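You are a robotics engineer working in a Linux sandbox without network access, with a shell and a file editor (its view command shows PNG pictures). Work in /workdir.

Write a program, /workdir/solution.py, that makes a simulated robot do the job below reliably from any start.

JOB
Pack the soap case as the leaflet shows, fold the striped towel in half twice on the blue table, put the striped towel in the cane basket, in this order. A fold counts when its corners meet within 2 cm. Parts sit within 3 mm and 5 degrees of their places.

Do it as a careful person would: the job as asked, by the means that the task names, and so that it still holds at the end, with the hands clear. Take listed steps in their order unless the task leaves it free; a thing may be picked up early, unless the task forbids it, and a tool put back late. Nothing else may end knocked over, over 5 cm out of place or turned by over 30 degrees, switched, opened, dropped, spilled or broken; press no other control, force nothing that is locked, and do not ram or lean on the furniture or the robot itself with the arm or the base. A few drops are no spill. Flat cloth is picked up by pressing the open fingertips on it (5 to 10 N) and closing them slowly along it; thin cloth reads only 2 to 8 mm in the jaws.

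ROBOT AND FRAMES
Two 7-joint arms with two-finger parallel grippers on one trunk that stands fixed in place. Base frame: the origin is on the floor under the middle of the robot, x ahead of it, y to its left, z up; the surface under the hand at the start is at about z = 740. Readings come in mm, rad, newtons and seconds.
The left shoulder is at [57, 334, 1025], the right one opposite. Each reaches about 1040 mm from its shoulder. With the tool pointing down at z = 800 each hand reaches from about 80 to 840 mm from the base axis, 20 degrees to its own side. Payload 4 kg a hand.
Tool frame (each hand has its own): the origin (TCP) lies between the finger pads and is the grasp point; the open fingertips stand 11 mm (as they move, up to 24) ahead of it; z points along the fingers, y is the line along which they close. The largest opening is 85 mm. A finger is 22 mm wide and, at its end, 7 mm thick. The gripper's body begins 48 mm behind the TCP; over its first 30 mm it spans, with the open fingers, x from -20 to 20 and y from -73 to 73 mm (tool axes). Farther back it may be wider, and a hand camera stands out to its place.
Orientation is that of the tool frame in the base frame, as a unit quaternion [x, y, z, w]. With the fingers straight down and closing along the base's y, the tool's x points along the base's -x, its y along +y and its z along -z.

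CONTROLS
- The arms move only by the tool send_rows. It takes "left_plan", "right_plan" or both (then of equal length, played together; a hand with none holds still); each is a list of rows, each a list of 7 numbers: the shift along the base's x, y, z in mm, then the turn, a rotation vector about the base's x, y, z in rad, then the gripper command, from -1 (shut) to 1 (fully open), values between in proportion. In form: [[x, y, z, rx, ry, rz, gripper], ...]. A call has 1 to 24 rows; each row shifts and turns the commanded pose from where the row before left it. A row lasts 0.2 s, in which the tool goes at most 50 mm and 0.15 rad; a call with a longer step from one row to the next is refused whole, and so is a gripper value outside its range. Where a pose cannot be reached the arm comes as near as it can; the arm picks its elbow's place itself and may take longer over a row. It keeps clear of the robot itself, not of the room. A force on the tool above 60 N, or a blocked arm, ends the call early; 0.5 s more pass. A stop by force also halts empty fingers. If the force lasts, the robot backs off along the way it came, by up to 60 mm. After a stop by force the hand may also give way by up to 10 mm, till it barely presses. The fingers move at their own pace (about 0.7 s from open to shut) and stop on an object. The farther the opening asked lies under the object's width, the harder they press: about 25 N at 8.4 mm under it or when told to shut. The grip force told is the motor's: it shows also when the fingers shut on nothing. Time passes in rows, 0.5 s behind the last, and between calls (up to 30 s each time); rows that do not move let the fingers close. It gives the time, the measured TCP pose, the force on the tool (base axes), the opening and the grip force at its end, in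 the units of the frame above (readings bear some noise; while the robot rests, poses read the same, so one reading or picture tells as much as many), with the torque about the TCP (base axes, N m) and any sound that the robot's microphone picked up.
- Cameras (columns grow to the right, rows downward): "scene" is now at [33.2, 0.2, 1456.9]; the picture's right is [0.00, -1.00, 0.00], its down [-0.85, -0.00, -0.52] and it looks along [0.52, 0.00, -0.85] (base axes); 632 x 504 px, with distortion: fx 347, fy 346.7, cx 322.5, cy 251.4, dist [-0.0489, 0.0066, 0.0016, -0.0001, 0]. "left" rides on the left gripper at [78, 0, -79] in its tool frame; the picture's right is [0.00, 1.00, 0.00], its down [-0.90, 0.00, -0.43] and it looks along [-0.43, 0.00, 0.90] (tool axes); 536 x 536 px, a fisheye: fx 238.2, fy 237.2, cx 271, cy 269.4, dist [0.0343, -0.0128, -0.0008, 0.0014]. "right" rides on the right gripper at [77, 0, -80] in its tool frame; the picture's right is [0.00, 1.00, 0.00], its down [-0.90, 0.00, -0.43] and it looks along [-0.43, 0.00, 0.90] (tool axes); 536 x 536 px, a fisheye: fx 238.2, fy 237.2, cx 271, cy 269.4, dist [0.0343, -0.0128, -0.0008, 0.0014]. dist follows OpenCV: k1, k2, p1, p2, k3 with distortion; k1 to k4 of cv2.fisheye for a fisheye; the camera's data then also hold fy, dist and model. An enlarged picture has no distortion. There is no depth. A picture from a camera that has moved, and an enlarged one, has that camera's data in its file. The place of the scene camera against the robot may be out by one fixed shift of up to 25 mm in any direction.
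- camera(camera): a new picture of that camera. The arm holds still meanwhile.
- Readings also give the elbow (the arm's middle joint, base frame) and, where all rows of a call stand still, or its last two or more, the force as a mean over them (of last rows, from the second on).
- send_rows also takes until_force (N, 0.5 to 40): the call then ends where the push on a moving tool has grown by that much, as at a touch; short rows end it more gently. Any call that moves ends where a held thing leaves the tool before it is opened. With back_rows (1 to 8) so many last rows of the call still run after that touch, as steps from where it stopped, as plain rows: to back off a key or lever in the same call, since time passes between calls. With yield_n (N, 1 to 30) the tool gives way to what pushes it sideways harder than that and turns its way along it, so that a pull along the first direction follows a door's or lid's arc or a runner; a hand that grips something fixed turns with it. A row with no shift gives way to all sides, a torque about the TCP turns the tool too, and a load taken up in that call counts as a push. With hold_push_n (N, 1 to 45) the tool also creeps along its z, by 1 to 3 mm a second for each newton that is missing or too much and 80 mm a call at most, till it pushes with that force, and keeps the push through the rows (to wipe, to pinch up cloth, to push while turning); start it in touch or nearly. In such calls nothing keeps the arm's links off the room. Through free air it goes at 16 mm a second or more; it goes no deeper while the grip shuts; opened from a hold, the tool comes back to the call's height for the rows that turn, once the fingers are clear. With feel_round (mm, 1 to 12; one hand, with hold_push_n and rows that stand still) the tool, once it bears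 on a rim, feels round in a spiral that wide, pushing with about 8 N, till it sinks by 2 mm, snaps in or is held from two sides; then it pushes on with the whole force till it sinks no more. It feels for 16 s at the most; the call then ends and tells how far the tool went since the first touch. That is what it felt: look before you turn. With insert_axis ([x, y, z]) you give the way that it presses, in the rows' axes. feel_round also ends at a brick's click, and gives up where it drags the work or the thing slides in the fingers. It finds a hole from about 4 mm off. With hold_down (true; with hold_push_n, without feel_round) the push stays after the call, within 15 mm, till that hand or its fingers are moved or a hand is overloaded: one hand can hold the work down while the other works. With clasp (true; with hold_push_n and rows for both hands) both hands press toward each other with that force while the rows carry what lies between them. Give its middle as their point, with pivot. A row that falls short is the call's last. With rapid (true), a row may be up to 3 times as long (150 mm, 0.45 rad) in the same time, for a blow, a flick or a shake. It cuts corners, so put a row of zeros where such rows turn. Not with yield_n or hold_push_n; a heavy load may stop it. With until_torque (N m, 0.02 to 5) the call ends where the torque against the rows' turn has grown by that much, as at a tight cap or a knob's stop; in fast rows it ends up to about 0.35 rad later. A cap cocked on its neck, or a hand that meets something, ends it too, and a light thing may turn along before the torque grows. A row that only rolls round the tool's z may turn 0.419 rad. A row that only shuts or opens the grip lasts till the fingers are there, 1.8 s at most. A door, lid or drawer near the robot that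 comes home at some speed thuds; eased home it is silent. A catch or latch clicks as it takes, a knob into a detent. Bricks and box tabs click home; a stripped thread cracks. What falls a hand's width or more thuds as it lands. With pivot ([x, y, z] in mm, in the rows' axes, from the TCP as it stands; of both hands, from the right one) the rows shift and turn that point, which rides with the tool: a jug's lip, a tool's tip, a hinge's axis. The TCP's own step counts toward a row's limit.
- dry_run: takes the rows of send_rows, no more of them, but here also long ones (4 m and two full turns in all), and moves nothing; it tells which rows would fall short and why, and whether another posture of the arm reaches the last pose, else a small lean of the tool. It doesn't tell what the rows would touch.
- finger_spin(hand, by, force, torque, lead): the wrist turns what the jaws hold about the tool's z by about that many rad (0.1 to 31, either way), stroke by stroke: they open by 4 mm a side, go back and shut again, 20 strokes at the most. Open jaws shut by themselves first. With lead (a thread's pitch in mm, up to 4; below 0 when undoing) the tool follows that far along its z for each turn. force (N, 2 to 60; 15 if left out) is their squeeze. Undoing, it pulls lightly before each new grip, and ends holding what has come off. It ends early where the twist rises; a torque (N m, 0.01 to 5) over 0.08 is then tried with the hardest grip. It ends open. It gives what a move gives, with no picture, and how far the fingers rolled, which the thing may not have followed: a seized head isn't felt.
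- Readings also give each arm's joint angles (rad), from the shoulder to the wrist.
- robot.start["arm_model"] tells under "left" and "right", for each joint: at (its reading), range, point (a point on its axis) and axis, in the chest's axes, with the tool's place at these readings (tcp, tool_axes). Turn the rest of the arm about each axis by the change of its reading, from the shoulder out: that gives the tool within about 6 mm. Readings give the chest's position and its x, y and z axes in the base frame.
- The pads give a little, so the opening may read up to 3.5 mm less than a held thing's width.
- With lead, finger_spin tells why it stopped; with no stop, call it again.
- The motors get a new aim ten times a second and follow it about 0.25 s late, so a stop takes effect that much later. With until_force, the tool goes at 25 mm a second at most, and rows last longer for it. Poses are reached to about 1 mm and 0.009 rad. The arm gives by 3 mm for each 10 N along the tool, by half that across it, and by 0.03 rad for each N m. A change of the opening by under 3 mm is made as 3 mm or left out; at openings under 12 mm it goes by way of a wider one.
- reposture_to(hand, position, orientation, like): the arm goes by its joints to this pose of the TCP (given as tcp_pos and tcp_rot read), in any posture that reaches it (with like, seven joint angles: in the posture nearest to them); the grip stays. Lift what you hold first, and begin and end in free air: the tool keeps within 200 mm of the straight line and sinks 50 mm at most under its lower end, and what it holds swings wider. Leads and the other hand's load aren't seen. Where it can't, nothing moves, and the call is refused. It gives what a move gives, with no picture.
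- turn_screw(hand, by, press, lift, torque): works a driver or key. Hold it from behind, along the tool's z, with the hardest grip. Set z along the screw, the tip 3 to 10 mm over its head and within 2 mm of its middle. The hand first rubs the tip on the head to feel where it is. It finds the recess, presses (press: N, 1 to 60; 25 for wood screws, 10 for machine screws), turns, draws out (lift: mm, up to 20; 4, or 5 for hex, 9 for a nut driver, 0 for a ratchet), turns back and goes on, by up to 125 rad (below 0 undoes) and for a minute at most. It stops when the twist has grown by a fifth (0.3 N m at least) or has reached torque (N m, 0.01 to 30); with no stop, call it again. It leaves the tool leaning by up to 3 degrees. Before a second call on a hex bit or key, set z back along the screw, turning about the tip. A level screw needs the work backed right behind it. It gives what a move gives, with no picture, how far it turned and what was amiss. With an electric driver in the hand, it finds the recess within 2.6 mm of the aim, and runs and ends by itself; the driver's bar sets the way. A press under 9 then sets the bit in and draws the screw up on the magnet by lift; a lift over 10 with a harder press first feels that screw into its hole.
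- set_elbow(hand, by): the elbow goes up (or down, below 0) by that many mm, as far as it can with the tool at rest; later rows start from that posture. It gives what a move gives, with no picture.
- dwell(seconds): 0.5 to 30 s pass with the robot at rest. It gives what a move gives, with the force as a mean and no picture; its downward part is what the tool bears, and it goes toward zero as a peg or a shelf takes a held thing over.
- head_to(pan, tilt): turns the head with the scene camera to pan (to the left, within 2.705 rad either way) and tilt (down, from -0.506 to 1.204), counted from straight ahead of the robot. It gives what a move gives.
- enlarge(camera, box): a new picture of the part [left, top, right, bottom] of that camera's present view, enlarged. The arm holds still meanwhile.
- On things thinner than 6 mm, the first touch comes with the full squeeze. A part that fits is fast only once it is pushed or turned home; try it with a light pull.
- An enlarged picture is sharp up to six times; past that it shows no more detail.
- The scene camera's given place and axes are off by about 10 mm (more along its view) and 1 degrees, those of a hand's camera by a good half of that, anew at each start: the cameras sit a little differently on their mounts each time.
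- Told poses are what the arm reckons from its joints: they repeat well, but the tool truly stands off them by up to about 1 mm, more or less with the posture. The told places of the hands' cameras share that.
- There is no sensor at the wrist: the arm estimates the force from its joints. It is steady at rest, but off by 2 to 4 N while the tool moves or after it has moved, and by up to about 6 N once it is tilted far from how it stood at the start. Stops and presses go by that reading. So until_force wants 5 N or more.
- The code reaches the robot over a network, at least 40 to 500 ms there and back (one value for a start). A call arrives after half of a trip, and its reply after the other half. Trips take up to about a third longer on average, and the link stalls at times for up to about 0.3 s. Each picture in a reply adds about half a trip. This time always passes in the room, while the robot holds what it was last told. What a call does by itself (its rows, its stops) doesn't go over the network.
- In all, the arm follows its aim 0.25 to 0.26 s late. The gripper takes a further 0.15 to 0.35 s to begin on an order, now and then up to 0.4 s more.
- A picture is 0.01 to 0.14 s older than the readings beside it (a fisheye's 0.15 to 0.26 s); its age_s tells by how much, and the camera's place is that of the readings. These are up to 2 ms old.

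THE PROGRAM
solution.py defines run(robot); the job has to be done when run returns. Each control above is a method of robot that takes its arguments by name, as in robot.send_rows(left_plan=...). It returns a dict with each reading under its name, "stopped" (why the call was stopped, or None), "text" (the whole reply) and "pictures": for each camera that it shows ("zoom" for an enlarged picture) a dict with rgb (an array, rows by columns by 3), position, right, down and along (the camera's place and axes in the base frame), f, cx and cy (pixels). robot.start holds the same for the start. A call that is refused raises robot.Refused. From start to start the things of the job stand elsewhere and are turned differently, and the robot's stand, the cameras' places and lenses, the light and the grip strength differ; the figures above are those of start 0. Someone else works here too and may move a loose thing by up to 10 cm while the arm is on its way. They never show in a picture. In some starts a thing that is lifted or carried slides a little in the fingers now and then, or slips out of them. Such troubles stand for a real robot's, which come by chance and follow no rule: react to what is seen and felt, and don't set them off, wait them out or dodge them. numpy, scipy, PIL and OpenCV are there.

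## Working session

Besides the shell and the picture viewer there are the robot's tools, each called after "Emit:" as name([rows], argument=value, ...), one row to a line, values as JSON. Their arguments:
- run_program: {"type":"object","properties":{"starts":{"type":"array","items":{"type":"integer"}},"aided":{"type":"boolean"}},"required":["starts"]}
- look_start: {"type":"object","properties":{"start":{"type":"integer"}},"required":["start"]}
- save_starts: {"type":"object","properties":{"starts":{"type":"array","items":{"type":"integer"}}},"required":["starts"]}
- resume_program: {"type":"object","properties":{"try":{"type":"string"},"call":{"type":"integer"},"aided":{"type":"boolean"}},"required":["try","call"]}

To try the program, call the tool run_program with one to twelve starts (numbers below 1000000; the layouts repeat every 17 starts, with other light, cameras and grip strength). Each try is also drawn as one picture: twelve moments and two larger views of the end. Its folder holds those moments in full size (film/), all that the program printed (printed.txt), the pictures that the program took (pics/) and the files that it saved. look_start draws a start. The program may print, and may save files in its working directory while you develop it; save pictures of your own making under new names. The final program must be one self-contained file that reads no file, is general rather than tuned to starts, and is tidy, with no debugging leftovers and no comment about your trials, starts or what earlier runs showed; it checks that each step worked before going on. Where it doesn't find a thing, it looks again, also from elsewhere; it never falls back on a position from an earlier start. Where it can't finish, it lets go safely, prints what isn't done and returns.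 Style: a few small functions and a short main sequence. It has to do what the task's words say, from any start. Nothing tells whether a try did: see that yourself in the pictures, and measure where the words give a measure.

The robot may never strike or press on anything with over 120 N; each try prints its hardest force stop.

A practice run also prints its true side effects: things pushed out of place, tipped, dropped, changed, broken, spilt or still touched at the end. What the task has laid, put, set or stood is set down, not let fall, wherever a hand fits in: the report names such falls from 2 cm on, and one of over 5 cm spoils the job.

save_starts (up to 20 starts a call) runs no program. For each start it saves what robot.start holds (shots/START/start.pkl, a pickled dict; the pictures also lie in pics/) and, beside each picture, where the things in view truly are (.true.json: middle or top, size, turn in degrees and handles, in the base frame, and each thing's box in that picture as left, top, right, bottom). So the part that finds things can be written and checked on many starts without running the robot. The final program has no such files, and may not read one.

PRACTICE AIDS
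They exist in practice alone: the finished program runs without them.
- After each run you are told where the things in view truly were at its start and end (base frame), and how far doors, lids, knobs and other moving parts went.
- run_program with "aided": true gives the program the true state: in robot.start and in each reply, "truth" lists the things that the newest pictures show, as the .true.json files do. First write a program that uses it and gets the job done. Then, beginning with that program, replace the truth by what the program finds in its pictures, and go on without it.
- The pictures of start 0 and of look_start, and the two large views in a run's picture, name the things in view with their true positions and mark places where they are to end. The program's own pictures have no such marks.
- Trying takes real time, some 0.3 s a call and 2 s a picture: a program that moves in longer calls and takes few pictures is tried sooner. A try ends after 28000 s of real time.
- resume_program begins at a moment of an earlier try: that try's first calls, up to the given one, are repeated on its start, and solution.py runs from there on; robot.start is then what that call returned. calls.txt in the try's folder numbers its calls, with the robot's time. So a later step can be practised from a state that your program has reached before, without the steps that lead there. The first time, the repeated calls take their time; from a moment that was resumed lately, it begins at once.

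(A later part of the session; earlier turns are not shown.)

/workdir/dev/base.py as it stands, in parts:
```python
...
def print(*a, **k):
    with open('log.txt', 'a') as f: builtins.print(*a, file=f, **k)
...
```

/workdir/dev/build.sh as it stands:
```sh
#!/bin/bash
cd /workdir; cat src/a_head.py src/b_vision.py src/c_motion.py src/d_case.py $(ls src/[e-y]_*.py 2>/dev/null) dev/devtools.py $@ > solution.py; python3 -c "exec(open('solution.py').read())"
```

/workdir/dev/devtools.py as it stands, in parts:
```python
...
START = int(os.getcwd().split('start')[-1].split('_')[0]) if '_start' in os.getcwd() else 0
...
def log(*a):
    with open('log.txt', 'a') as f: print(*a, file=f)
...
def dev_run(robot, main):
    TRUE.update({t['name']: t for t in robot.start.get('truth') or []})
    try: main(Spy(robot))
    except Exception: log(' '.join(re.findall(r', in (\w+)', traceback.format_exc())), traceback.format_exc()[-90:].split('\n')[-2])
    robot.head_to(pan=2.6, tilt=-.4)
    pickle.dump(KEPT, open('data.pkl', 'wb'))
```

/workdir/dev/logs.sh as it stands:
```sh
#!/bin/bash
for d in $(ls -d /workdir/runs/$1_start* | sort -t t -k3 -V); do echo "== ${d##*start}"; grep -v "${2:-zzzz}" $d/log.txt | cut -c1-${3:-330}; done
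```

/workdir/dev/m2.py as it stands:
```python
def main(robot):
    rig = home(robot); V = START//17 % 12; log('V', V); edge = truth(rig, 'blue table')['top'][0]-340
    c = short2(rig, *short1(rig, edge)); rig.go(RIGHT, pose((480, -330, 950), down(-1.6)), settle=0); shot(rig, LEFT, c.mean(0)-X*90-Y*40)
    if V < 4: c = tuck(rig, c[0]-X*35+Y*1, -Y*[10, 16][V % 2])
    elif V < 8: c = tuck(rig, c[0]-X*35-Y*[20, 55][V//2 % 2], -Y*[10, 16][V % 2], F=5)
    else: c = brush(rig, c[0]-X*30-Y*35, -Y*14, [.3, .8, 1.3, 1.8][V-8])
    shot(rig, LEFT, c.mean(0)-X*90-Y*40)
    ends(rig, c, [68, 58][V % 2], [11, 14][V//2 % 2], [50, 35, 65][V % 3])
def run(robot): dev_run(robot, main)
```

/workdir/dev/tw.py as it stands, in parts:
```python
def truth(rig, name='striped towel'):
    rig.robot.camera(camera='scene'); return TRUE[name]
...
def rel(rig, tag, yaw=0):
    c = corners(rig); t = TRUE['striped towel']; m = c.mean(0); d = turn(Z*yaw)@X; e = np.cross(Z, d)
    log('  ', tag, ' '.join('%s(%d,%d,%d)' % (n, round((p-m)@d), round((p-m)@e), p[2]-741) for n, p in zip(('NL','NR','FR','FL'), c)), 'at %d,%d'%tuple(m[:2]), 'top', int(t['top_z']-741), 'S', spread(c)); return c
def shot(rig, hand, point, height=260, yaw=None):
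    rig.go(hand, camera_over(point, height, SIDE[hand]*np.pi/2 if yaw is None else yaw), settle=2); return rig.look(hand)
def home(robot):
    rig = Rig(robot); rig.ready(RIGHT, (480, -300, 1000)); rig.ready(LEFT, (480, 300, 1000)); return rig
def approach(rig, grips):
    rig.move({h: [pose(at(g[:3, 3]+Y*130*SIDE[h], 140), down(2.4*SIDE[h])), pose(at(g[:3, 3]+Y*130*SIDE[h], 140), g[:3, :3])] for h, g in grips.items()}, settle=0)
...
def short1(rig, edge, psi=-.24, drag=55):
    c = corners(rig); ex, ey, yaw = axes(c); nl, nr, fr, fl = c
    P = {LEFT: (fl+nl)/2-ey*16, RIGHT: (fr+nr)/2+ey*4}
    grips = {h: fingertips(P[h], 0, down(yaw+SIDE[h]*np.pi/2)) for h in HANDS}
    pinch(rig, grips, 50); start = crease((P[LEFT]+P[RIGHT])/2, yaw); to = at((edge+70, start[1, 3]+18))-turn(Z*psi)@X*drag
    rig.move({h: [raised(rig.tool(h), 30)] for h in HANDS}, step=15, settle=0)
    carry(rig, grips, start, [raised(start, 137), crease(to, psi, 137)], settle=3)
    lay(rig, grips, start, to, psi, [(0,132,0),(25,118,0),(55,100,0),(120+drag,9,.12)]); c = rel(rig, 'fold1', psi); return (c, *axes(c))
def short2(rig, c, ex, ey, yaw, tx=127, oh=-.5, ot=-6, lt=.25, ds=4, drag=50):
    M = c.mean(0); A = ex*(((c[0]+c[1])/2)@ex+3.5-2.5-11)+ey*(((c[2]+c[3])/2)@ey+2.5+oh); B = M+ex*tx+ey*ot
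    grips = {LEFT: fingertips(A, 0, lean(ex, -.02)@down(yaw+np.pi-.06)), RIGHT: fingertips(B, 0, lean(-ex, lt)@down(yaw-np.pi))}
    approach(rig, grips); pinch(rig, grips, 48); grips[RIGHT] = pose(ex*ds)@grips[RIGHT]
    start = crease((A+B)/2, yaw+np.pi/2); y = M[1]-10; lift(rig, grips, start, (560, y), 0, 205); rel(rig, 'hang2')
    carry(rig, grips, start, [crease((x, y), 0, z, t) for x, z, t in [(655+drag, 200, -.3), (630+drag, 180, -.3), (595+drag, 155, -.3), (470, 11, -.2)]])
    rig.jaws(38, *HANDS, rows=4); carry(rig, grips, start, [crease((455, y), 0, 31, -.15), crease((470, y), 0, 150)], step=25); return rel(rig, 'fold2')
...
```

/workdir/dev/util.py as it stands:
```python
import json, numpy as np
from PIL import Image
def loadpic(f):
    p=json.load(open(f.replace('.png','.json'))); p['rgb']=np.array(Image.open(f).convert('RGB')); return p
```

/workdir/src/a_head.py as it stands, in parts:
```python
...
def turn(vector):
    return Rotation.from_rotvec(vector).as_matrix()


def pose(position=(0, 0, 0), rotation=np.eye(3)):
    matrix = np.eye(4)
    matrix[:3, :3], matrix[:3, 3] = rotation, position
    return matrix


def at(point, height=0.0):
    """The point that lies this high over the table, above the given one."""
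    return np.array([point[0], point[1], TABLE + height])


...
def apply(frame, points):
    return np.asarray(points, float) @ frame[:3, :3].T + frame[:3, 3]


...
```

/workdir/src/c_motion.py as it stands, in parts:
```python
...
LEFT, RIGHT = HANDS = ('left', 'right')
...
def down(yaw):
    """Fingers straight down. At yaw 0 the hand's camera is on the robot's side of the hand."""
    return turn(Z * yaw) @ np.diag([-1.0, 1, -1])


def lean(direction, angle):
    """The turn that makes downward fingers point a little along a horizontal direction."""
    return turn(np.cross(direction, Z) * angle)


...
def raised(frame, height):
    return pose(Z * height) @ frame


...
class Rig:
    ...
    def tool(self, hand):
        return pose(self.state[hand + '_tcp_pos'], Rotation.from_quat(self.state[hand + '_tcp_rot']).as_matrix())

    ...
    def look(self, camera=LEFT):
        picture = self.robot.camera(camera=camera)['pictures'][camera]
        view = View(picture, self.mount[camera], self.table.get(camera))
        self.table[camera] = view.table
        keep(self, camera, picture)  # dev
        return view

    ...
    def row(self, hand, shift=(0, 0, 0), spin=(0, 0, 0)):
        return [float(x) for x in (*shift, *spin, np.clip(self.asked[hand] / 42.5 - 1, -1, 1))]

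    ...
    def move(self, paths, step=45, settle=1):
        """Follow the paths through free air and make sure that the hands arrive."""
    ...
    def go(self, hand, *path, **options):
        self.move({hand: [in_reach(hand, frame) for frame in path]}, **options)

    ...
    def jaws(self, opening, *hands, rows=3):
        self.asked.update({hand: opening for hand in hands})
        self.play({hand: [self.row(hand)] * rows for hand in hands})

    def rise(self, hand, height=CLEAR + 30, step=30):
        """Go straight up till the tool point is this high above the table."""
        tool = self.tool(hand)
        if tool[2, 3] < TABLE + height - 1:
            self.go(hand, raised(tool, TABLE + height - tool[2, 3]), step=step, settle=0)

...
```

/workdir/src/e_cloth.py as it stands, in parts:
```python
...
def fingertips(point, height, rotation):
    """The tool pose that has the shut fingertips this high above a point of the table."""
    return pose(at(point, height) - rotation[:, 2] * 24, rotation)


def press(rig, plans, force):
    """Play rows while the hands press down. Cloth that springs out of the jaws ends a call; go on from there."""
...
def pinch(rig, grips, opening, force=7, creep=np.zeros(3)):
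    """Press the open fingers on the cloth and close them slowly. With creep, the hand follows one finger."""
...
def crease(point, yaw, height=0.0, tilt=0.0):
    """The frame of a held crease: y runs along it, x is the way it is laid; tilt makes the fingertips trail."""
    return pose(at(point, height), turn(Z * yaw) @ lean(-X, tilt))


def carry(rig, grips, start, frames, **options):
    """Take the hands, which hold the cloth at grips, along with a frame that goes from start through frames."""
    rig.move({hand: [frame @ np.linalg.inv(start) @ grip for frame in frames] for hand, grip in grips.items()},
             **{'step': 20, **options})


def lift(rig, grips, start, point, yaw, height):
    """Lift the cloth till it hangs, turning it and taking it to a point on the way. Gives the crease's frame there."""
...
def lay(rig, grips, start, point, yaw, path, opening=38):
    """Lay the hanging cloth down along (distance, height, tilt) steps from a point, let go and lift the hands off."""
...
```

```bash
cd /workdir
f=$(ls -d runs/039_start*/ | head -1); sed -n '/^def truth/,$p' $f/solution.py | sed -n '/^def short2/,$p'; dev/logs.sh 041 "pinch|took|shifted|grasp|laid|hang3|END|stop" | head -60
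```

```text
def short2(rig, c, ex, ey, yaw, tx=127, oh=-.5, ot=-6, lt=.25, ds=4):
    M = c.mean(0); A = ex*(((c[0]+c[1])/2)@ex+3.5-2.5-11)+ey*(((c[2]+c[3])/2)@ey+2.5+oh); B = M+ex*tx+ey*ot
    grips = {LEFT: fingertips(A, 0, lean(ex, -.02)@down(yaw+np.pi-.06)), RIGHT: fingertips(B, 0, lean(-ex, lt)@down(yaw-np.pi))}
    approach(rig, grips, ey); pinch(rig, grips, 48); grips[RIGHT] = pose(ex*ds)@grips[RIGHT]
    start = crease((A+B)/2, yaw+np.pi/2); lift(rig, grips, start, (420, 0), 0, 205); rel(rig, 'hang2')
    lay(rig, grips, start, (420, 0), 0, [(-95,205,0),(-95,130,0),(150,100,.2),(205,11,.25)]); return rel(rig, 'fold2')
def long1(rig, x0=415, wipe=False):
    c = corners(rig); ex, ey, yaw = axes(c); nl, nr, fr, fl = c
    N, F = (nl+nr)/2+ex*20, (fl+fr)/2; way = flat(F-N); yaw = heading(way); a = reach_lean(LEFT, F, way)
    grips = {LEFT: fingertips(F, 0, lean(way, a)@down(yaw+np.pi)), RIGHT: fingertips(N, 0, down(yaw-np.pi))}
    approach(rig, grips, ey); pinch(rig, grips, 50); start = crease((N+F)/2, yaw-np.pi/2); to = (x0, start[1, 3]*.6)
    lift(rig, grips, start, to, 0, 200); rel(rig, 'hang1 lean %.2f' % a)
    lay(rig, grips, start, to, 0, [(-95,200,0),(-95,130,0),(150,100,.2),(225,10,.3)] if wipe else graze(183)); return rel(rig, 'fold1')
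def long2(rig, c, ot=4, tx=190, oh=0, gap=2.5, lt=0, ds=0):
    nl, nr, fr, fl = c; ey = flat(fr+fl-nr-nl); ex = np.cross(ey, Z); yaw = heading(ex); M = c.mean(0); mid = ((nr+fr)/2)@ey
    A = ex*(((nl+fl)/2)@ex+6-gap-11)+ey*(mid+oh); B = ex*(M@ex+tx)+ey*(mid+ot)
    grips = {LEFT: fingertips(A, 0, lean(ex, -.02)@down(yaw+np.pi)), RIGHT: fingertips(B, 0, lean(-ex, lt)@down(yaw-np.pi))}
    approach(rig, grips, ey); pinch(rig, grips, 48); grips[RIGHT] = pose(ex*ds)@grips[RIGHT]; rig.look(LEFT)
    start = crease((A+B)/2, yaw+np.pi/2); to = (430, M[1]); lift(rig, grips, start, to, 0, 140); rel(rig, 'hang2'); rig.look(LEFT)
    lay(rig, grips, start, to, 0, graze(120)); return rel(rig, 'fold2')
def basket(rig):
    t = truth(rig, 'hamam basket'); return at(t['top']), np.radians(t['yaw']+90)
def transfer(rig, E, length, across, o=56, out=6, F=8, low=False):
    rig.go(LEFT, pose((480, 300, 950), down(1.6)), settle=0)
    P = at(E)-X*(o/2-out); grips = {RIGHT: raised(fingertips(P, 0, down(-np.pi/2)), 4)}
    pinch(rig, grips, o, F, X*-1); rel(rig, 'grasp'); rig.look(RIGHT)
    grips = {RIGHT: rig.tool(RIGHT)}; start = crease(apply(grips[RIGHT], Z*24), 0); p = start[:3, 3]
    C, a = basket(rig); a -= np.pi/2*across; d = turn(Z*a)@X; half = 100 if across else 135
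    if low:
        rig.move({RIGHT: [raised(rig.tool(RIGHT), 15)]}, step=15, settle=0); q = C-d*(half+30)
        carry(rig, grips, start, [crease(p+(q-p)*s, a*min(1, 2*s), 15+45*s) for s in (.25, .5, .75, 1)], step=15)
        path = [(-half, low, .1), (length/2-25, low, .2), (length/2-12, 16, .2)]
    else:
        carry(rig, grips, start, [crease(p-X*x, 0, z) for x, z in [(0,20),(15,60),(.3*length,.65*length),(.55*length,length),(.6*length,length+40)]]); rel(rig, 'hang3')
        carry(rig, grips, start, [crease(C-d*(half+40), a, length+55)], step=25, settle=3)
        path = [(-half-40, length*.75, 0), (length/4, 80, .1), (length/2-12, 16, .2)]
    lay(rig, grips, start, C, a, path, 36); rel(rig, 'END', a); shot(rig, RIGHT, C)
def push(rig, E, z, by):
    rig.asked[RIGHT] = 16; R = down(-np.pi/2); f = lambda y, h: fingertips(E+Y*(y-11), h, R)
    rig.go(RIGHT, f(-12, 90), f(-12, z), settle=2); rig.go(RIGHT, f(by, z), step=4); rig.go(RIGHT, f(-5, z+3), f(-5, 90), step=20); return rel(rig, 'pushed')
def tube(rig, E, by, o=50, F=6, up=3):
    g = {RIGHT: raised(fingertips(E+Y*(o/2-5), 0, down(-np.pi)), 6)}; pinch(rig, g, o, F, Y); rel(rig, 'tube'); t = rig.tool(RIGHT)
    rig.move({RIGHT: [raised(t, up+3), pose(Y*by+Z*(up+3))@t]}, step=4); rel(rig, 'shifted'); rig.jaws(34, RIGHT, rows=4); rig.rise(RIGHT); return rel(rig, 'free')
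def ends(rig, c, o, F, side, inset=8):
    rig.go(LEFT, pose((480, 300, 950), down(1.6)), settle=0)
    P = c.mean(0)+X*(inset+o/2)-Y*side; grips = {RIGHT: raised(fingertips(P, 0, down(-np.pi/2)), 4)}
    pinch(rig, grips, o, F, X); rel(rig, 'grasp'); rig.look(RIGHT)
    grips = {RIGHT: rig.tool(RIGHT)}; start = crease(apply(grips[RIGHT], Z*24), np.pi); p = start[:3, 3]; L = 200-o-inset+10
    C, a = basket(rig); d = turn(Z*a)@X
    carry(rig, grips, start, [crease(p+X*x, np.pi, z) for x, z in [(0,20),(15,60),(.3*L,.75*L),(.6*L,L+20),(.6*L,L+90)]]); rel(rig, 'hang3'); rig.look('scene')
    if corners(rig)[:, 2].min() < 790: return
    Q = C+np.cross(Z, d)*(69-side)
    carry(rig, grips, start, [crease(Q+d*125, a+np.pi, L+80)], step=25, settle=3)
    carry(rig, grips, start, [crease(Q+d*x, a+np.pi, z) for x, z in [(125, L+30), (95, L-5), (60, L-35), (-25, 30), (-45, 14)]]); rel(rig, 'laid', a); rig.look(RIGHT)
    press(rig, {RIGHT: [rig.row(RIGHT)]*5}, F); rows = []; last = 8
    for w in np.linspace(16, o, 9):
        rig.asked[RIGHT] = w; rows.append(rig.row(RIGHT, -d*(w-last)/2)); last = w
    press(rig, {RIGHT: rows+[rig.row(RIGHT)]*2}, F); rig.rise(RIGHT); rel(rig, 'END', a); shot(rig, RIGHT, C)
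def main(robot):
    rig = home(robot); V = START//17 % 12; log('V', V)
    c = short2(rig, *short1(rig)); rig.go(LEFT, pose((480, 300, 950), down(1.6)), settle=0); E = c.mean(0)+X*30-Y*133
    if V < 4: c = push(rig, E, [9, 14][V % 2], [12, 18][V//2])
    else: c = tube(rig, E+X*[0, 30][V % 2], [0, 6][V//2 % 2], F=[5, 7][V//8])
    shot(rig, RIGHT, c.mean(0)+X*90-Y*60)
    if V % 3 == 2: transfer(rig, c.mean(0)+X*190-Y*66, 200, False, low=[70, 95][V % 2])
    else: ends(rig, c, [84, 68][V % 3], [15, 11][V//6], [30, 55][V//3 % 2])
def run(robot): dev_run(robot, main)
== 1428
V 0
   pinch (2.4, 25.9) (2.4, 25.8)
   fold1 NL(-1,207,1) NR(-5,-194,1) FR(3,-205,0) FL(3,192,0) at 435,-44 top 17 S 413
   pinch (2.4, 25.9) (4.8, 3.0)
   hang2 NL(12,10,21) NR(-10,-4,26) FR(-9,-4,20) FL(7,-4,20) at 557,0 top 222 S 27
   fold2 NL(10,10,2) NR(-17,-2,0) FR(1,-4,0) FL(6,-2,1) at 643,0 top 21 S 30
   pinch (2.0, 25.7)
   took NL(-15,13,-1) NR(-7,-4,0) FR(10,-5,0) FL(11,-3,2) at 637,0 top 24 S 31
   shifted NL(-18,6,0) NR(-7,-2,0) FR(10,-4,0) FL(15,0,2) at 640,-3 top 25 S 34
   free NL(5,14,0) NR(-15,-4,0) FR(2,-6,0) FL(8,-4,1) at 648,-1 top 21 S 27
   pinch (5.2, 15.3)
   grasp NL(10,12,13) NR(-6,-7,0) FR(0,-4,0) FL(-2,-1,6) at 598,-4 top 39 S 28
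   hang3 NL(7,16,214) NR(-4,-12,196) FR(-2,-4,198) FL(-1,0,208) at 508,-4 top 246 S 35
   laid NL(8,15,24) NR(-3,-11,6) FR(-2,-3,8) FL(-2,0,17) at 659,-351 top 54 S 34
   END NL(21,13,5) NR(-15,-7,5) FR(-3,-5,5) FL(-4,-1,6) at 682,-351 top 42 S 41
== 1452
V 1
   pinch (2.4, 23.7) (2.4, 22.6)
   fold1 NL(-2,208,1) NR(-5,-194,1) FR(3,-206,0) FL(4,193,0) at 485,20 top 17 S 414
   pinch (2.4, 23.8) (3.6, 24.1)
   hang2 NL(9,4,21) NR(-6,8,40) FR(-5,-4,24) FL(2,-8,23) at 564,71 top 223 S 25
   fold2 NL(15,5,2) NR(-20,2,0) FR(0,-3,0) FL(5,-4,1) at 645,66 top 22 S 35
   pinch (2.4, 21.5)
   took NL(-9,8,0) NR(-10,2,-1) FR(6,-4,0) FL(13,-5,1) at 649,63 top 22 S 26
   shifted NL(-14,1,3) NR(-9,5,0) FR(8,-1,0) FL(15,-5,0) at 652,59 top 23 S 30
   free NL(-5,3,3) NR(-12,4,0) FR(5,-2,0) FL(13,-6,1) at 655,59 top 23 S 27
   pinch (12.4, 22.2)
   grasp NL(-9,4,5) NR(-7,-2,1) FR(2,2,0) FL(15,-2,1) at 608,59 top 32 S 25
   hang3 NL(-73,4,214) NR(42,0,0) FR(54,-1,0) FL(-22,-4,37) at 582,57 top 243 S 249
== 1473
V 2
   pinch (2.4, 38.6) (2.4, 38.2)
   fold1 NL(-2,208,1) NR(-7,-194,1) FR(3,-206,0) FL(6,193,0) at 435,-49 top 17 S 414
   pinch (2.1, 37.6) (3.9, 7.5)
   hang2 NL(6,14,21) NR(-7,-4,26) FR(-1,-6,19) FL(1,-2,21) at 563,-3 top 222 S 23
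   fold2 NL(7,15,0) NR(-14,-5,0) FR(4,-9,0) FL(2,0,0) at 647,-6 top 21 S 29
   pinch (4.8, 4.6)
   took NL(-8,20,0) NR(-8,-10,0) FR(11,-10,0) FL(4,0,0) at 634,-7 top 24 S 36
   shifted NL(4,16,4) NR(-10,-10,1) FR(6,-8,0) FL(0,2,0) at 632,-18 top 30 S 29
   free NL(2,19,0) NR(-12,-6,0) FR(4,-13,0) FL(4,0,0) at 658,-19 top 19 S 32
   pinch (7.5, 31.5)
   grasp NL(3,24,13) NR(-8,-15,10) FR(1,-10,4) FL(4,0,10) at 601,-26 top 40 S 41
   hang3 NL(7,23,219) NR(-7,-15,210) FR(-2,-10,201) FL(2,1,205) at 512,-26 top 247 S 41
   laid NL(6,23,31) NR(-5,-14,20) FR(-1,-10,12) FL(1,1,15) at 692,-412 top 64 S 40
   END NL(11,21,5) NR(-16,-7,5) FR(0,-13,5) FL(5,-1,5) at 736,-439 top 38 S 39
== 1480
V 3
   pinch (2.9, 3.8) (2.9, 4.2)
   fold1 NL(0,207,1) NR(-5,-194,1) FR(2,-207,0) FL(3,194,0) at 433,-47 top 16 S 415
   pinch (2.1, 38.8) (4.0, 5.7)
   hang2 NL(6,14,21) NR(-4,-6,26) FR(-2,-6,19) FL(2,-2,21) at 564,0 top 223 S 22
   fold2 NL(11,12,0) NR(-16,-3,0) FR(3,-6,0) FL(2,-2,1) at 647,-2 top 20 S 31
   pinch (2.1, 39.7)
   took NL(-9,18,0) NR(-3,-9,0) FR(16,-10,0) FL(-5,2,0) at 641,-4 top 25 S 38
   shifted NL(-6,11,9) NR(-2,-3,0) FR(16,-8,0) FL(-8,1,0) at 645,-19 top 28 S 30
   free NL(6,15,1) NR(-8,-6,0) FR(10,-10,0) FL(-8,0,2) at 652,-15 top 20 S 25
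   pinch (5.5, 4.3)
   grasp NL(16,-12,24) NR(-14,4,0) FR(1,1,9) FL(-3,6,16) at 625,-33 top 40 S 42
   hang3 NL(-34,-8,213) NR(32,8,1) FR(49,8,0) FL(-46,-8,194) at 576,-32 top 251 S 229
```

```bash
cd /workdir && dev/logs.sh 039 "pinch|WHY|left|right" | cut -c1-130 | head -90; cat dev/rect.py | head -40
```

```text
== 1020
V 0
   pinch (2.5, 28.8) (2.5, 28.8)
   fold1 NL(-1,207,1) NR(-4,-194,1) FR(3,-206,0) FL(2,194,0) at 472,-60 top 16 S 413
   pinch (4.5, 3.3) (3.2, 28.9)
   hang2 NL(14,9,22) NR(-10,-4,27) FR(-9,0,24) FL(6,-4,22) at 418,56 top 224 S 28
   fold2 NL(1,9,0) NR(-1,-6,5) FR(0,1,3) FL(1,-5,2) at 446,53 top 30 S 16
   pushed NL(1,9,0) NR(-1,-6,5) FR(-1,1,3) FL(0,-5,2) at 446,53 top 30 S 16
   pinch (8.8, 28.6)
   grasp NL(-1,9,0) NR(-1,-6,4) FR(-1,1,3) FL(2,-4,1) at 515,55 top 37 S 16
  WHY every row is in reach
      right [606.  24. 967.] [607.  27. 976.] [ 0.46  0.97 -0.43  0.62  0.35  1.6   0.87]
dev_run main ends carry move <run_path>.Trouble: the right hand did not get to its place
== 1044
V 1
   pinch (2.6, 21.3) (2.6, 21.4)
   fold1 NL(-1,207,1) NR(-4,-195,1) FR(1,-204,0) FL(3,192,0) at 472,-4 top 16 S 411
  WHY every row is in reach
      left [461.  -2. 840.] [461. -10. 774.] [ 0.62  0.72 -0.1   1.51  0.06  0.93 -0.76]
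      right [606.  -1. 839.] [605.   0. 773.] [ 0.48  1.22 -0.09  0.46 -0.02  1.69 -0.44]
dev_run main short2 pinch move <run_path>.Trouble: the left hand did not get to its place
== 1065
V 2
   pinch (2.3, 20.5) (2.3, 18.7)
   fold1 NL(-1,207,1) NR(-5,-194,1) FR(0,-205,0) FL(6,192,0) at 473,-74 top 16 S 412
   pinch (2.7, 3.4) (3.1, 20.5)
   hang2 NL(11,-2,14) NR(-5,10,42) FR(-8,-4,21) FL(1,-3,24) at 427,58 top 222 S 34
   fold2 NL(-8,-2,0) NR(13,11,2) FR(-4,-4,3) FL(0,-5,2) at 449,54 top 26 S 25
   pushed NL(-9,-2,0) NR(13,11,1) FR(-5,-4,3) FL(0,-4,2) at 449,54 top 26 S 26
   pinch (4.0, 20.9)
   grasp NL(-10,-2,0) NR(18,10,2) FR(-6,-4,3) FL(-2,-4,2) at 454,53 top 42 S 31
   END NL(-23,-1,5) NR(22,9,7) FR(2,-7,8) FL(0,-1,7) at 581,-376 top 40 S 45
== 1072
V 3
   pinch (2.5, 26.4) (2.5, 26.7)
   fold1 NL(0,207,1) NR(-5,-195,1) FR(0,-206,0) FL(5,193,0) at 473,-78 top 16 S 413
   pinch (2.5, 26.8) (4.3, 4.4)
  WHY every row is in reach
      left [464. -83. 821.] [421.  69. 969.] [ 0.75  0.86 -0.07  1.29  0.05  1.   -0.9 ]
      right [609. -65. 825.] [419. -80. 968.] [ 0.35  1.14 -0.22  0.7   0.12  1.56 -0.35]
dev_run main short2 lift carry move <run_path>.Trouble: the left hand did not get to its place
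== 1091
V 4
   pinch (2.4, 31.7) (2.4, 30.1)
   fold1 NL(-1,206,1) NR(-4,-195,1) FR(1,-204,0) FL(4,193,0) at 472,-10 top 16 S 410
   pinch (2.0, 31.6) (3.3, 31.9)
   hang2 NL(13,11,21) NR(-11,-6,26) FR(-10,-1,22) FL(7,-3,21) at 416,56 top 222 S 30
   fold2 NL(0,12,0) NR(0,-8,5) FR(0,0,3) FL(0,-4,2) at 447,55 top 31 S 21
   pinch (11.7, 26.4)
   tube NL(-1,12,0) NR(3,-6,5) FR(-2,0,3) FL(0,-6,2) at 448,56 top 37 S 19
   shifted NL(1,16,0) NR(-1,-19,5) FR(-1,3,3) FL(0,-1,2) at 450,63 top 41 S 35
   free NL(2,15,0) NR(0,-14,5) FR(-1,2,3) FL(0,-2,2) at 452,68 top 41 S 29
   pinch (7.9, 27.1)
   grasp NL(-11,14,0) NR(16,-5,14) FR(-3,-5,21) FL(-1,-4,15) at 479,50 top 55 S 36
  WHY every row is in reach
      right [605.  13. 984.] [606.  18. 993.] [ 0.44  0.94 -0.46  0.63  0.37  1.63  0.87]
dev_run main ends carry move <run_path>.Trouble: the right hand did not get to its place
== 1105
V 5
   pinch (2.4, 43.2) (2.4, 43.8)
   fold1 NL(0,207,1) NR(-5,-194,1) FR(2,-206,0) FL(3,193,0) at 473,-60 top 16 S 413
   pinch (2.0, 43.8) (2.8, 44.2)
   hang2 NL(9,11,21) NR(-10,-5,26) FR(-6,-4,19) FL(7,-3,21) at 410,55 top 223 S 25
   fold2 NL(1,9,0) NR(1,-5,5) FR(-2,-1,3) FL(0,-4,2) at 449,55 top 21 S 15
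   pinch (6.4, 8.8)
   tube NL(2,10,0) NR(2,-6,5) FR(-2,-2,3) FL(0,-2,2) at 453,60 top 40 S 18
   shifted NL(1,12,0) NR(1,-8,4) FR(-3,-3,2) FL(0,-1,2) at 452,59 top 44 S 20
   free NL(0,11,0) NR(3,-5,4) FR(-4,-3,2) FL(0,-2,2) at 451,53 top 21 S 17
   pinch (4.0, 5.7)
   grasp NL(-2,11,0) NR(9,-5,5) FR(-5,-4,2) FL(-2,-2,2) at 447,50 top 31 S 20
   END NL(-4,7,54) NR(14,-13,11) FR(-6,2,26) FL(-4,5,42) at 578,-361 top 54 S 50
== 1127
V 6
   pinch (2.3, 38.6) (2.3, 38.6)
   fold1 NL(0,207,1) NR(-4,-194,1) FR(0,-206,0) FL(4,193,0) at 472,-149 top 15 S 412
  WHY every row is in reach
      left [ 460. -144.  842.] [ 461. -155.  774.] [ 0.83  0.93 -0.07  1.05  0.04  1.17 -0.92]
      right [ 606. -143.  838.] [ 605. -143.  773.] [ 0.27  1.01 -0.09  0.92  0.02  1.45 -0.24]
dev_run main short2 pinch move <run_path>.Trouble: the left hand did not get to its place
== 1147
V 7
   pinch (2.5, 35.5) (2.5, 31.4)
   fold1 NL(-1,207,1) NR(-5,-195,1) FR(0,-204,0) FL(5,192,0) at 473,-157 top 16 S 411
   pinch (1.9, 35.0) (3.1, 34.3)
  WHY every row is in reach
      left [ 458. -151.  868.] [421.  69. 969.] [ 0.84  0.92 -0.07  1.    0.04  1.24 -0.89]
      right [ 603. -145.  876.] [419. -80. 968.] [ 0.21  0.98 -0.21  0.89  0.1   1.52 -0.33]
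dev_run main short2 lift carry move <run_path>.Trouble: the left hand did not get to its place
== 1162
V 8
import sys; sys.path.insert(0,'/workdir/dev')
import numpy as np, cv2
from base import View
from util import loadpic
def rect(f,x0,x1,y0,y1,s=2,z=742,grid=20):
    v=View(loadpic(f)); X,Y=np.meshgrid(np.arange(x1,x0,-1/s),np.arange(y1,y0,-1/s),indexing='ij')
    uv=v.project(np.stack([X,Y,np.full_like(X,z)],-1)).astype(np.float32)
    im=cv2.remap(v.rgb,uv[...,0],uv[...,1],cv2.INTER_CUBIC)
    if grid:
        for x in range(int(np.ceil(x0/grid))*grid,int(x1),grid):
            r=int((x1-x)*s); im[r-1:r,::6]=0; cv2.putText(im,str(x),(0,r),0,.35,(0,255,0))
        for y in range(int(np.ceil(y0/grid))*grid,int(y1),grid):
            c=int((y1-y)*s); im[::6,c-1:c]=0
            if y%(2*grid)==0: cv2.putText(im,str(y),(c,10),0,.35,(0,255,0))
    return im
if __name__=='__main__':
    out,cols,box=sys.argv[1],int(sys.argv[2]),[float(x) for x in sys.argv[3].split(',')]
    ims=[rect(f,*box) for f in sys.argv[4:]]
    while len(ims)%cols: ims.append(ims[0]*0)
    cv2.imwrite(out,np.vstack([np.hstack(ims[i:i+cols]) for i in range(0,len(ims),cols)])[...,::-1])
```

```bash
cd /workdir && ls runs/041_start1428/ runs/041_start1428/pics | head -60; cat dev/mont.py dev/crop.py | head -50; dev/logs.sh 039 "pinch|WHY|left|right" | cut -c1-130 | tail -42 | grep -v -E "fold1|pushed"
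```

```text
runs/041_start1428/:
calls.txt
data.pkl
film
film.png
log.txt
pics
printed.txt
solution.py

runs/041_start1428/pics:
000_left.json
000_left.png
000_right.json
000_right.png
000_scene.json
000_scene.png
004_scene.json
004_scene.png
005_scene.json
005_scene.png
017_scene.json
017_scene.png
031_scene.json
031_scene.png
038_scene.json
038_scene.png
042_left.json
042_left.png
049_scene.json
049_scene.png
051_scene.json
051_scene.png
054_scene.json
054_scene.png
056_left.json
056_left.png
062_scene.json
062_scene.png
063_right.json
063_right.png
064_scene.json
064_scene.png
066_scene.json
066_scene.png
070_scene.json
070_scene.png
071_right.json
071_right.png
075_scene.json
075_scene.png
077_right.json
077_right.png
import sys,glob
from PIL import Image, ImageDraw
def mont(fs,out,cols=3,scale=1.0):
    ims=[Image.open(f).convert('RGB') for f in fs]
    w=int(max(i.width for i in ims)*scale); h=int(max(i.height for i in ims)*scale)
    rows=(len(ims)+cols-1)//cols
    M=Image.new('RGB',(w*cols,h*rows))
    for k,(i,f) in enumerate(zip(ims,fs)):
        i=i.resize((int(i.width*scale),int(i.height*scale)),Image.LANCZOS)
        ImageDraw.Draw(i).text((3,3),'/'.join(f.split('/')[-3:]).replace('pics/',''),fill=(255,255,0))
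        M.paste(i,(w*(k%cols),h*(k//cols)))
    M.save(out)
if __name__=='__main__':
    out,cols,scale=sys.argv[1],int(sys.argv[2]),float(sys.argv[3])
    mont(sys.argv[4:],out,cols,scale)
import sys
from PIL import Image
out,cols,sc=sys.argv[1],int(sys.argv[2]),float(sys.argv[3]);box=[int(x) for x in sys.argv[4].split(',')]
ims=[Image.open(f).convert('RGB').crop(box) for f in sys.argv[5:]]
w,h=int(ims[0].width*sc),int(ims[0].height*sc);M=Image.new('RGB',(w*cols,h*((len(ims)+cols-1)//cols)))
for k,i in enumerate(ims): M.paste(i.resize((w,h),Image.LANCZOS),(w*(k%cols),h*(k//cols)))
M.save(out)
   hang2 NL(12,12,22) NR(-11,-6,27) FR(-10,-2,22) FL(9,-4,23) at 413,58 top 223 S 30
   fold2 NL(1,14,0) NR(-1,-9,5) FR(-1,0,3) FL(1,-6,1) at 450,60 top 33 S 24
   pinch (3.5, 38.5)
   tube NL(2,17,0) NR(0,-11,5) FR(-4,-4,2) FL(1,-3,1) at 450,61 top 41 S 29
   shifted NL(2,18,0) NR(0,-12,5) FR(-4,-4,1) FL(1,-2,1) at 447,61 top 43 S 29
   free NL(3,16,0) NR(1,-10,4) FR(-5,-4,2) FL(2,-2,1) at 451,74 top 26 S 26
   pinch (7.2, 15.8)
   grasp NL(-3,15,0) NR(6,-8,12) FR(-2,-4,13) FL(0,-2,3) at 504,62 top 41 S 27
   hang3 NL(0,17,166) NR(-2,-13,190) FR(-1,-7,172) FL(2,2,173) at 580,64 top 237 S 38
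   laid NL(22,30,5) NR(-14,-12,13) FR(-25,-15,9) FL(17,-3,5) at 582,-360 top 56 S 65
   END NL(42,30,5) NR(-32,-2,5) FR(-31,-12,5) FL(21,-16,5) at 565,-354 top 36 S 84
== 1191
V 10
   pinch (2.4, 35.3) (2.4, 36.2)
   pinch (2.0, 36.1) (3.2, 35.8)
   hang2 NL(12,11,20) NR(-10,-5,26) FR(-8,-1,24) FL(7,-4,21) at 416,53 top 223 S 28
   fold2 NL(2,14,0) NR(-1,-8,5) FR(0,-1,2) FL(0,-6,1) at 447,50 top 30 S 23
   pinch (12.4, 32.8)
   tube NL(0,14,0) NR(1,-8,5) FR(-1,0,2) FL(-1,-6,1) at 449,52 top 39 S 23
   shifted NL(1,14,0) NR(0,-8,5) FR(-1,0,3) FL(-1,-5,1) at 450,61 top 40 S 23
   free NL(2,13,0) NR(0,-8,4) FR(-1,0,2) FL(-2,-6,1) at 455,70 top 27 S 21
   pinch (6.0, 23.6)
   grasp NL(-4,13,13) NR(11,-9,10) FR(2,-1,9) FL(-8,-3,2) at 508,70 top 36 S 27
   hang3 NL(-4,12,223) NR(3,-9,216) FR(7,1,217) FL(-6,-5,207) at 587,67 top 251 S 23
   laid NL(-2,15,17) NR(1,-12,14) FR(8,1,13) FL(-7,-4,6) at 469,-355 top 48 S 27
    stop stopped in row 3 (right hand): the held thing left the tool; the comma
   END NL(1,15,5) NR(-6,-10,8) FR(9,1,8) FL(-4,-6,7) at 431,-356 top 37 S 25
== 1217
V 11
   pinch (4.4, 2.6) (4.4, 2.7)
   pinch (2.4, 21.7) (4.4, 5.5)
   hang2 NL(10,16,21) NR(-8,-8,25) FR(-6,-5,20) FL(3,-2,21) at 418,57 top 223 S 30
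   fold2 NL(2,17,0) NR(0,-10,4) FR(-2,-4,2) FL(1,-2,1) at 452,60 top 28 S 27
   pinch (7.1, 19.1)
   tube NL(2,16,0) NR(0,-10,4) FR(-3,-4,2) FL(0,-2,1) at 458,62 top 41 S 25
   shifted NL(2,13,0) NR(0,-9,5) FR(-3,-3,2) FL(0,-2,2) at 459,69 top 41 S 23
   free NL(0,10,0) NR(2,-6,4) FR(-3,-3,2) FL(0,-1,2) at 458,66 top 39 S 17
   pinch (4.1, 21.8)
   grasp NL(-4,10,0) NR(10,-4,5) FR(-2,-2,3) FL(-4,-4,2) at 455,62 top 33 S 21
   END NL(-18,9,5) NR(23,-3,10) FR(11,4,8) FL(-17,-10,7) at 557,-401 top 47 S 43
```

```bash
cd /workdir && ls runs/039_start1191/pics | grep -E "right.png"; python3 dev/mont.py my/a.png 3 0.85 $(ls runs/039_start1191/pics/*right.png | tail -4) runs/041_start1428/pics/056_left.png runs/041_start1428/pics/077_right.png
```

```text
000_right.png
048_right.png
056_right.png
066_right.png
074_right.png
```

View /workdir/my/a.png

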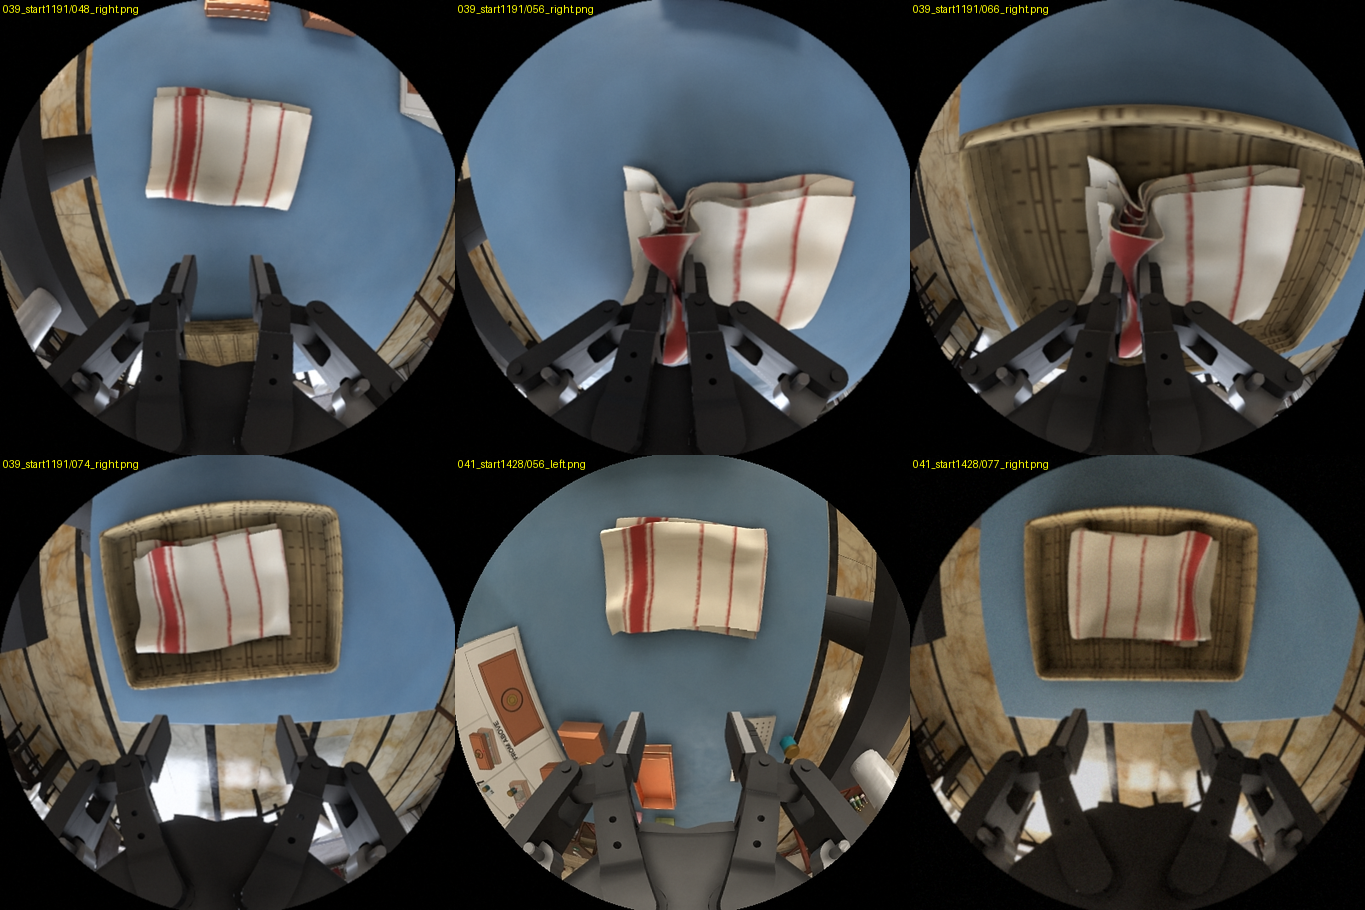

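```bash
cd /workdir && python3 - <<'E'
s=open('dev/tw.py').read()
i=s.index('def short2'); 
s=s[:i]+'''def short2(rig, edge, c, ex, ey, yaw, tx=127, oh=-.5, ot=-6, lt=.25, ds=4):
    M = c.mean(0); A = ex*(((c[0]+c[1])/2)@ex+3.5-2.5-11)+ey*(((c[2]+c[3])/2)@ey+2.5+oh); B = M+ex*tx+ey*ot
    grips = {LEFT: fingertips(A, 0, lean(ex, -.02)@down(yaw+np.pi-.06)), RIGHT: fingertips(B, 0, lean(-ex, lt)@down(yaw-np.pi))}
    approach(rig, grips); pinch(rig, grips, 48); grips[RIGHT] = pose(ex*ds)@grips[RIGHT]
    start = crease((A+B)/2, yaw+np.pi/2); to = (edge+60, M[1]-10); lift(rig, grips, start, to, 0, 205)
    lay(rig, grips, start, to, 0, [(-95,205,0),(-95,130,0),(150,100,.2),(205,11,.25)]); return rel(rig, 'fold2')
def basket(rig):
    t = truth(rig, 'hamam basket'); return at(t['top']), np.radians(t['yaw']+90)
def tuck(rig, P, by, o=44, F=6, creep=0*X):
    g = {LEFT: fingertips(P, 0, down(np.pi/2))}; pinch(rig, g, o, F, creep); t = rig.tool(LEFT)
    rig.move({LEFT: [raised(t, 12), pose(by+Z*12)@t, pose(by+Z*9)@t]}, step=5); rel(rig, 'shifted'); rig.jaws(o+6, LEFT, rows=4); rig.rise(LEFT); return rel(rig, 'free')
def ends(rig, c, o, F, side, inset, undo):
    rig.go(LEFT, pose((480, 300, 950), down(1.6)), settle=0)
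    P = c.mean(0)+X*(inset+o/2)-Y*side; grips = {RIGHT: raised(fingertips(P, 0, down(-np.pi/2)), 4)}
    pinch(rig, grips, o, F, -X); rel(rig, 'grasp'); rig.look(RIGHT)
    grips = {RIGHT: rig.tool(RIGHT)}; start = crease(apply(grips[RIGHT], Z*24), np.pi); p = start[:3, 3]; L = 200-o-inset+10
    C, a = basket(rig); d = turn(Z*a)@X
    carry(rig, grips, start, [crease(p+X*x, np.pi, z) for x, z in [(0,20),(15,60),(.3*L,.75*L),(.6*L,L+20),(.6*L,L+90)]])
    if rel(rig, 'hang3')[:, 2].min() < 790: return
    rig.look(RIGHT); Q = C+np.cross(Z, d)*(69-side)
    carry(rig, grips, start, [crease(Q+d*95, a+np.pi, L+80)], step=25, settle=3)
    carry(rig, grips, start, [crease(Q+d*x, a+np.pi, z) for x, z in [(95, L+30), (65, L-5), (30, L-35), (-85, 35), (-75, 14)]]); rel(rig, 'laid', a); rig.look(RIGHT)
    if undo:
        press(rig, {RIGHT: [rig.row(RIGHT)]*5}, undo); rows = []; last = 8
        for w in np.linspace(16, o-8, 7):
            rig.asked[RIGHT] = w; rows.append(rig.row(RIGHT, d*(w-last)/2)); last = w
        press(rig, {RIGHT: rows+[rig.row(RIGHT)]*2}, undo)
    else: rig.jaws(36, RIGHT, rows=4)
    rig.rise(RIGHT); rel(rig, 'END', a); shot(rig, RIGHT, C)
'''
open('dev/tw.py','w').write(s)
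open('dev/m2.py','w').write('''def main(robot):
    rig = home(robot); V = START//17 % 12; edge = truth(rig, 'blue table')['top'][0]-340
    c = short2(rig, edge, *short1(rig, edge)); rig.go(RIGHT, pose((480, -330, 950), down(-1.6)), settle=0); shot(rig, LEFT, c.mean(0)+X*60+Y*60)
    T = [35, 50][V % 2], [15, 25][V//2 % 2], [10, 16, 22][V//4]; E = [52, 64][V % 2], [11, 14][V//2 % 2], [30, 45, 60][V % 3], [10, 18][V//6], [0, 7][V//3 % 2]; log('V', V, T, E)
    c = tuck(rig, c[1]+X*T[0]-Y*T[1], Y*T[2], F=5)
    shot(rig, LEFT, c.mean(0)+X*60+Y*60)
    ends(rig, c, *E)
def run(robot): dev_run(robot, main)
''')
E
dev/build.sh dev/tw.py dev/m2.py; python3 -c "print([1632+V*17+l for V,l in enumerate([0,7,11,1,3,4,5,8,12,14,15,16])])"
```

```text
[1632, 1656, 1677, 1684, 1703, 1721, 1739, 1759, 1780, 1799, 1817, 1835]
```

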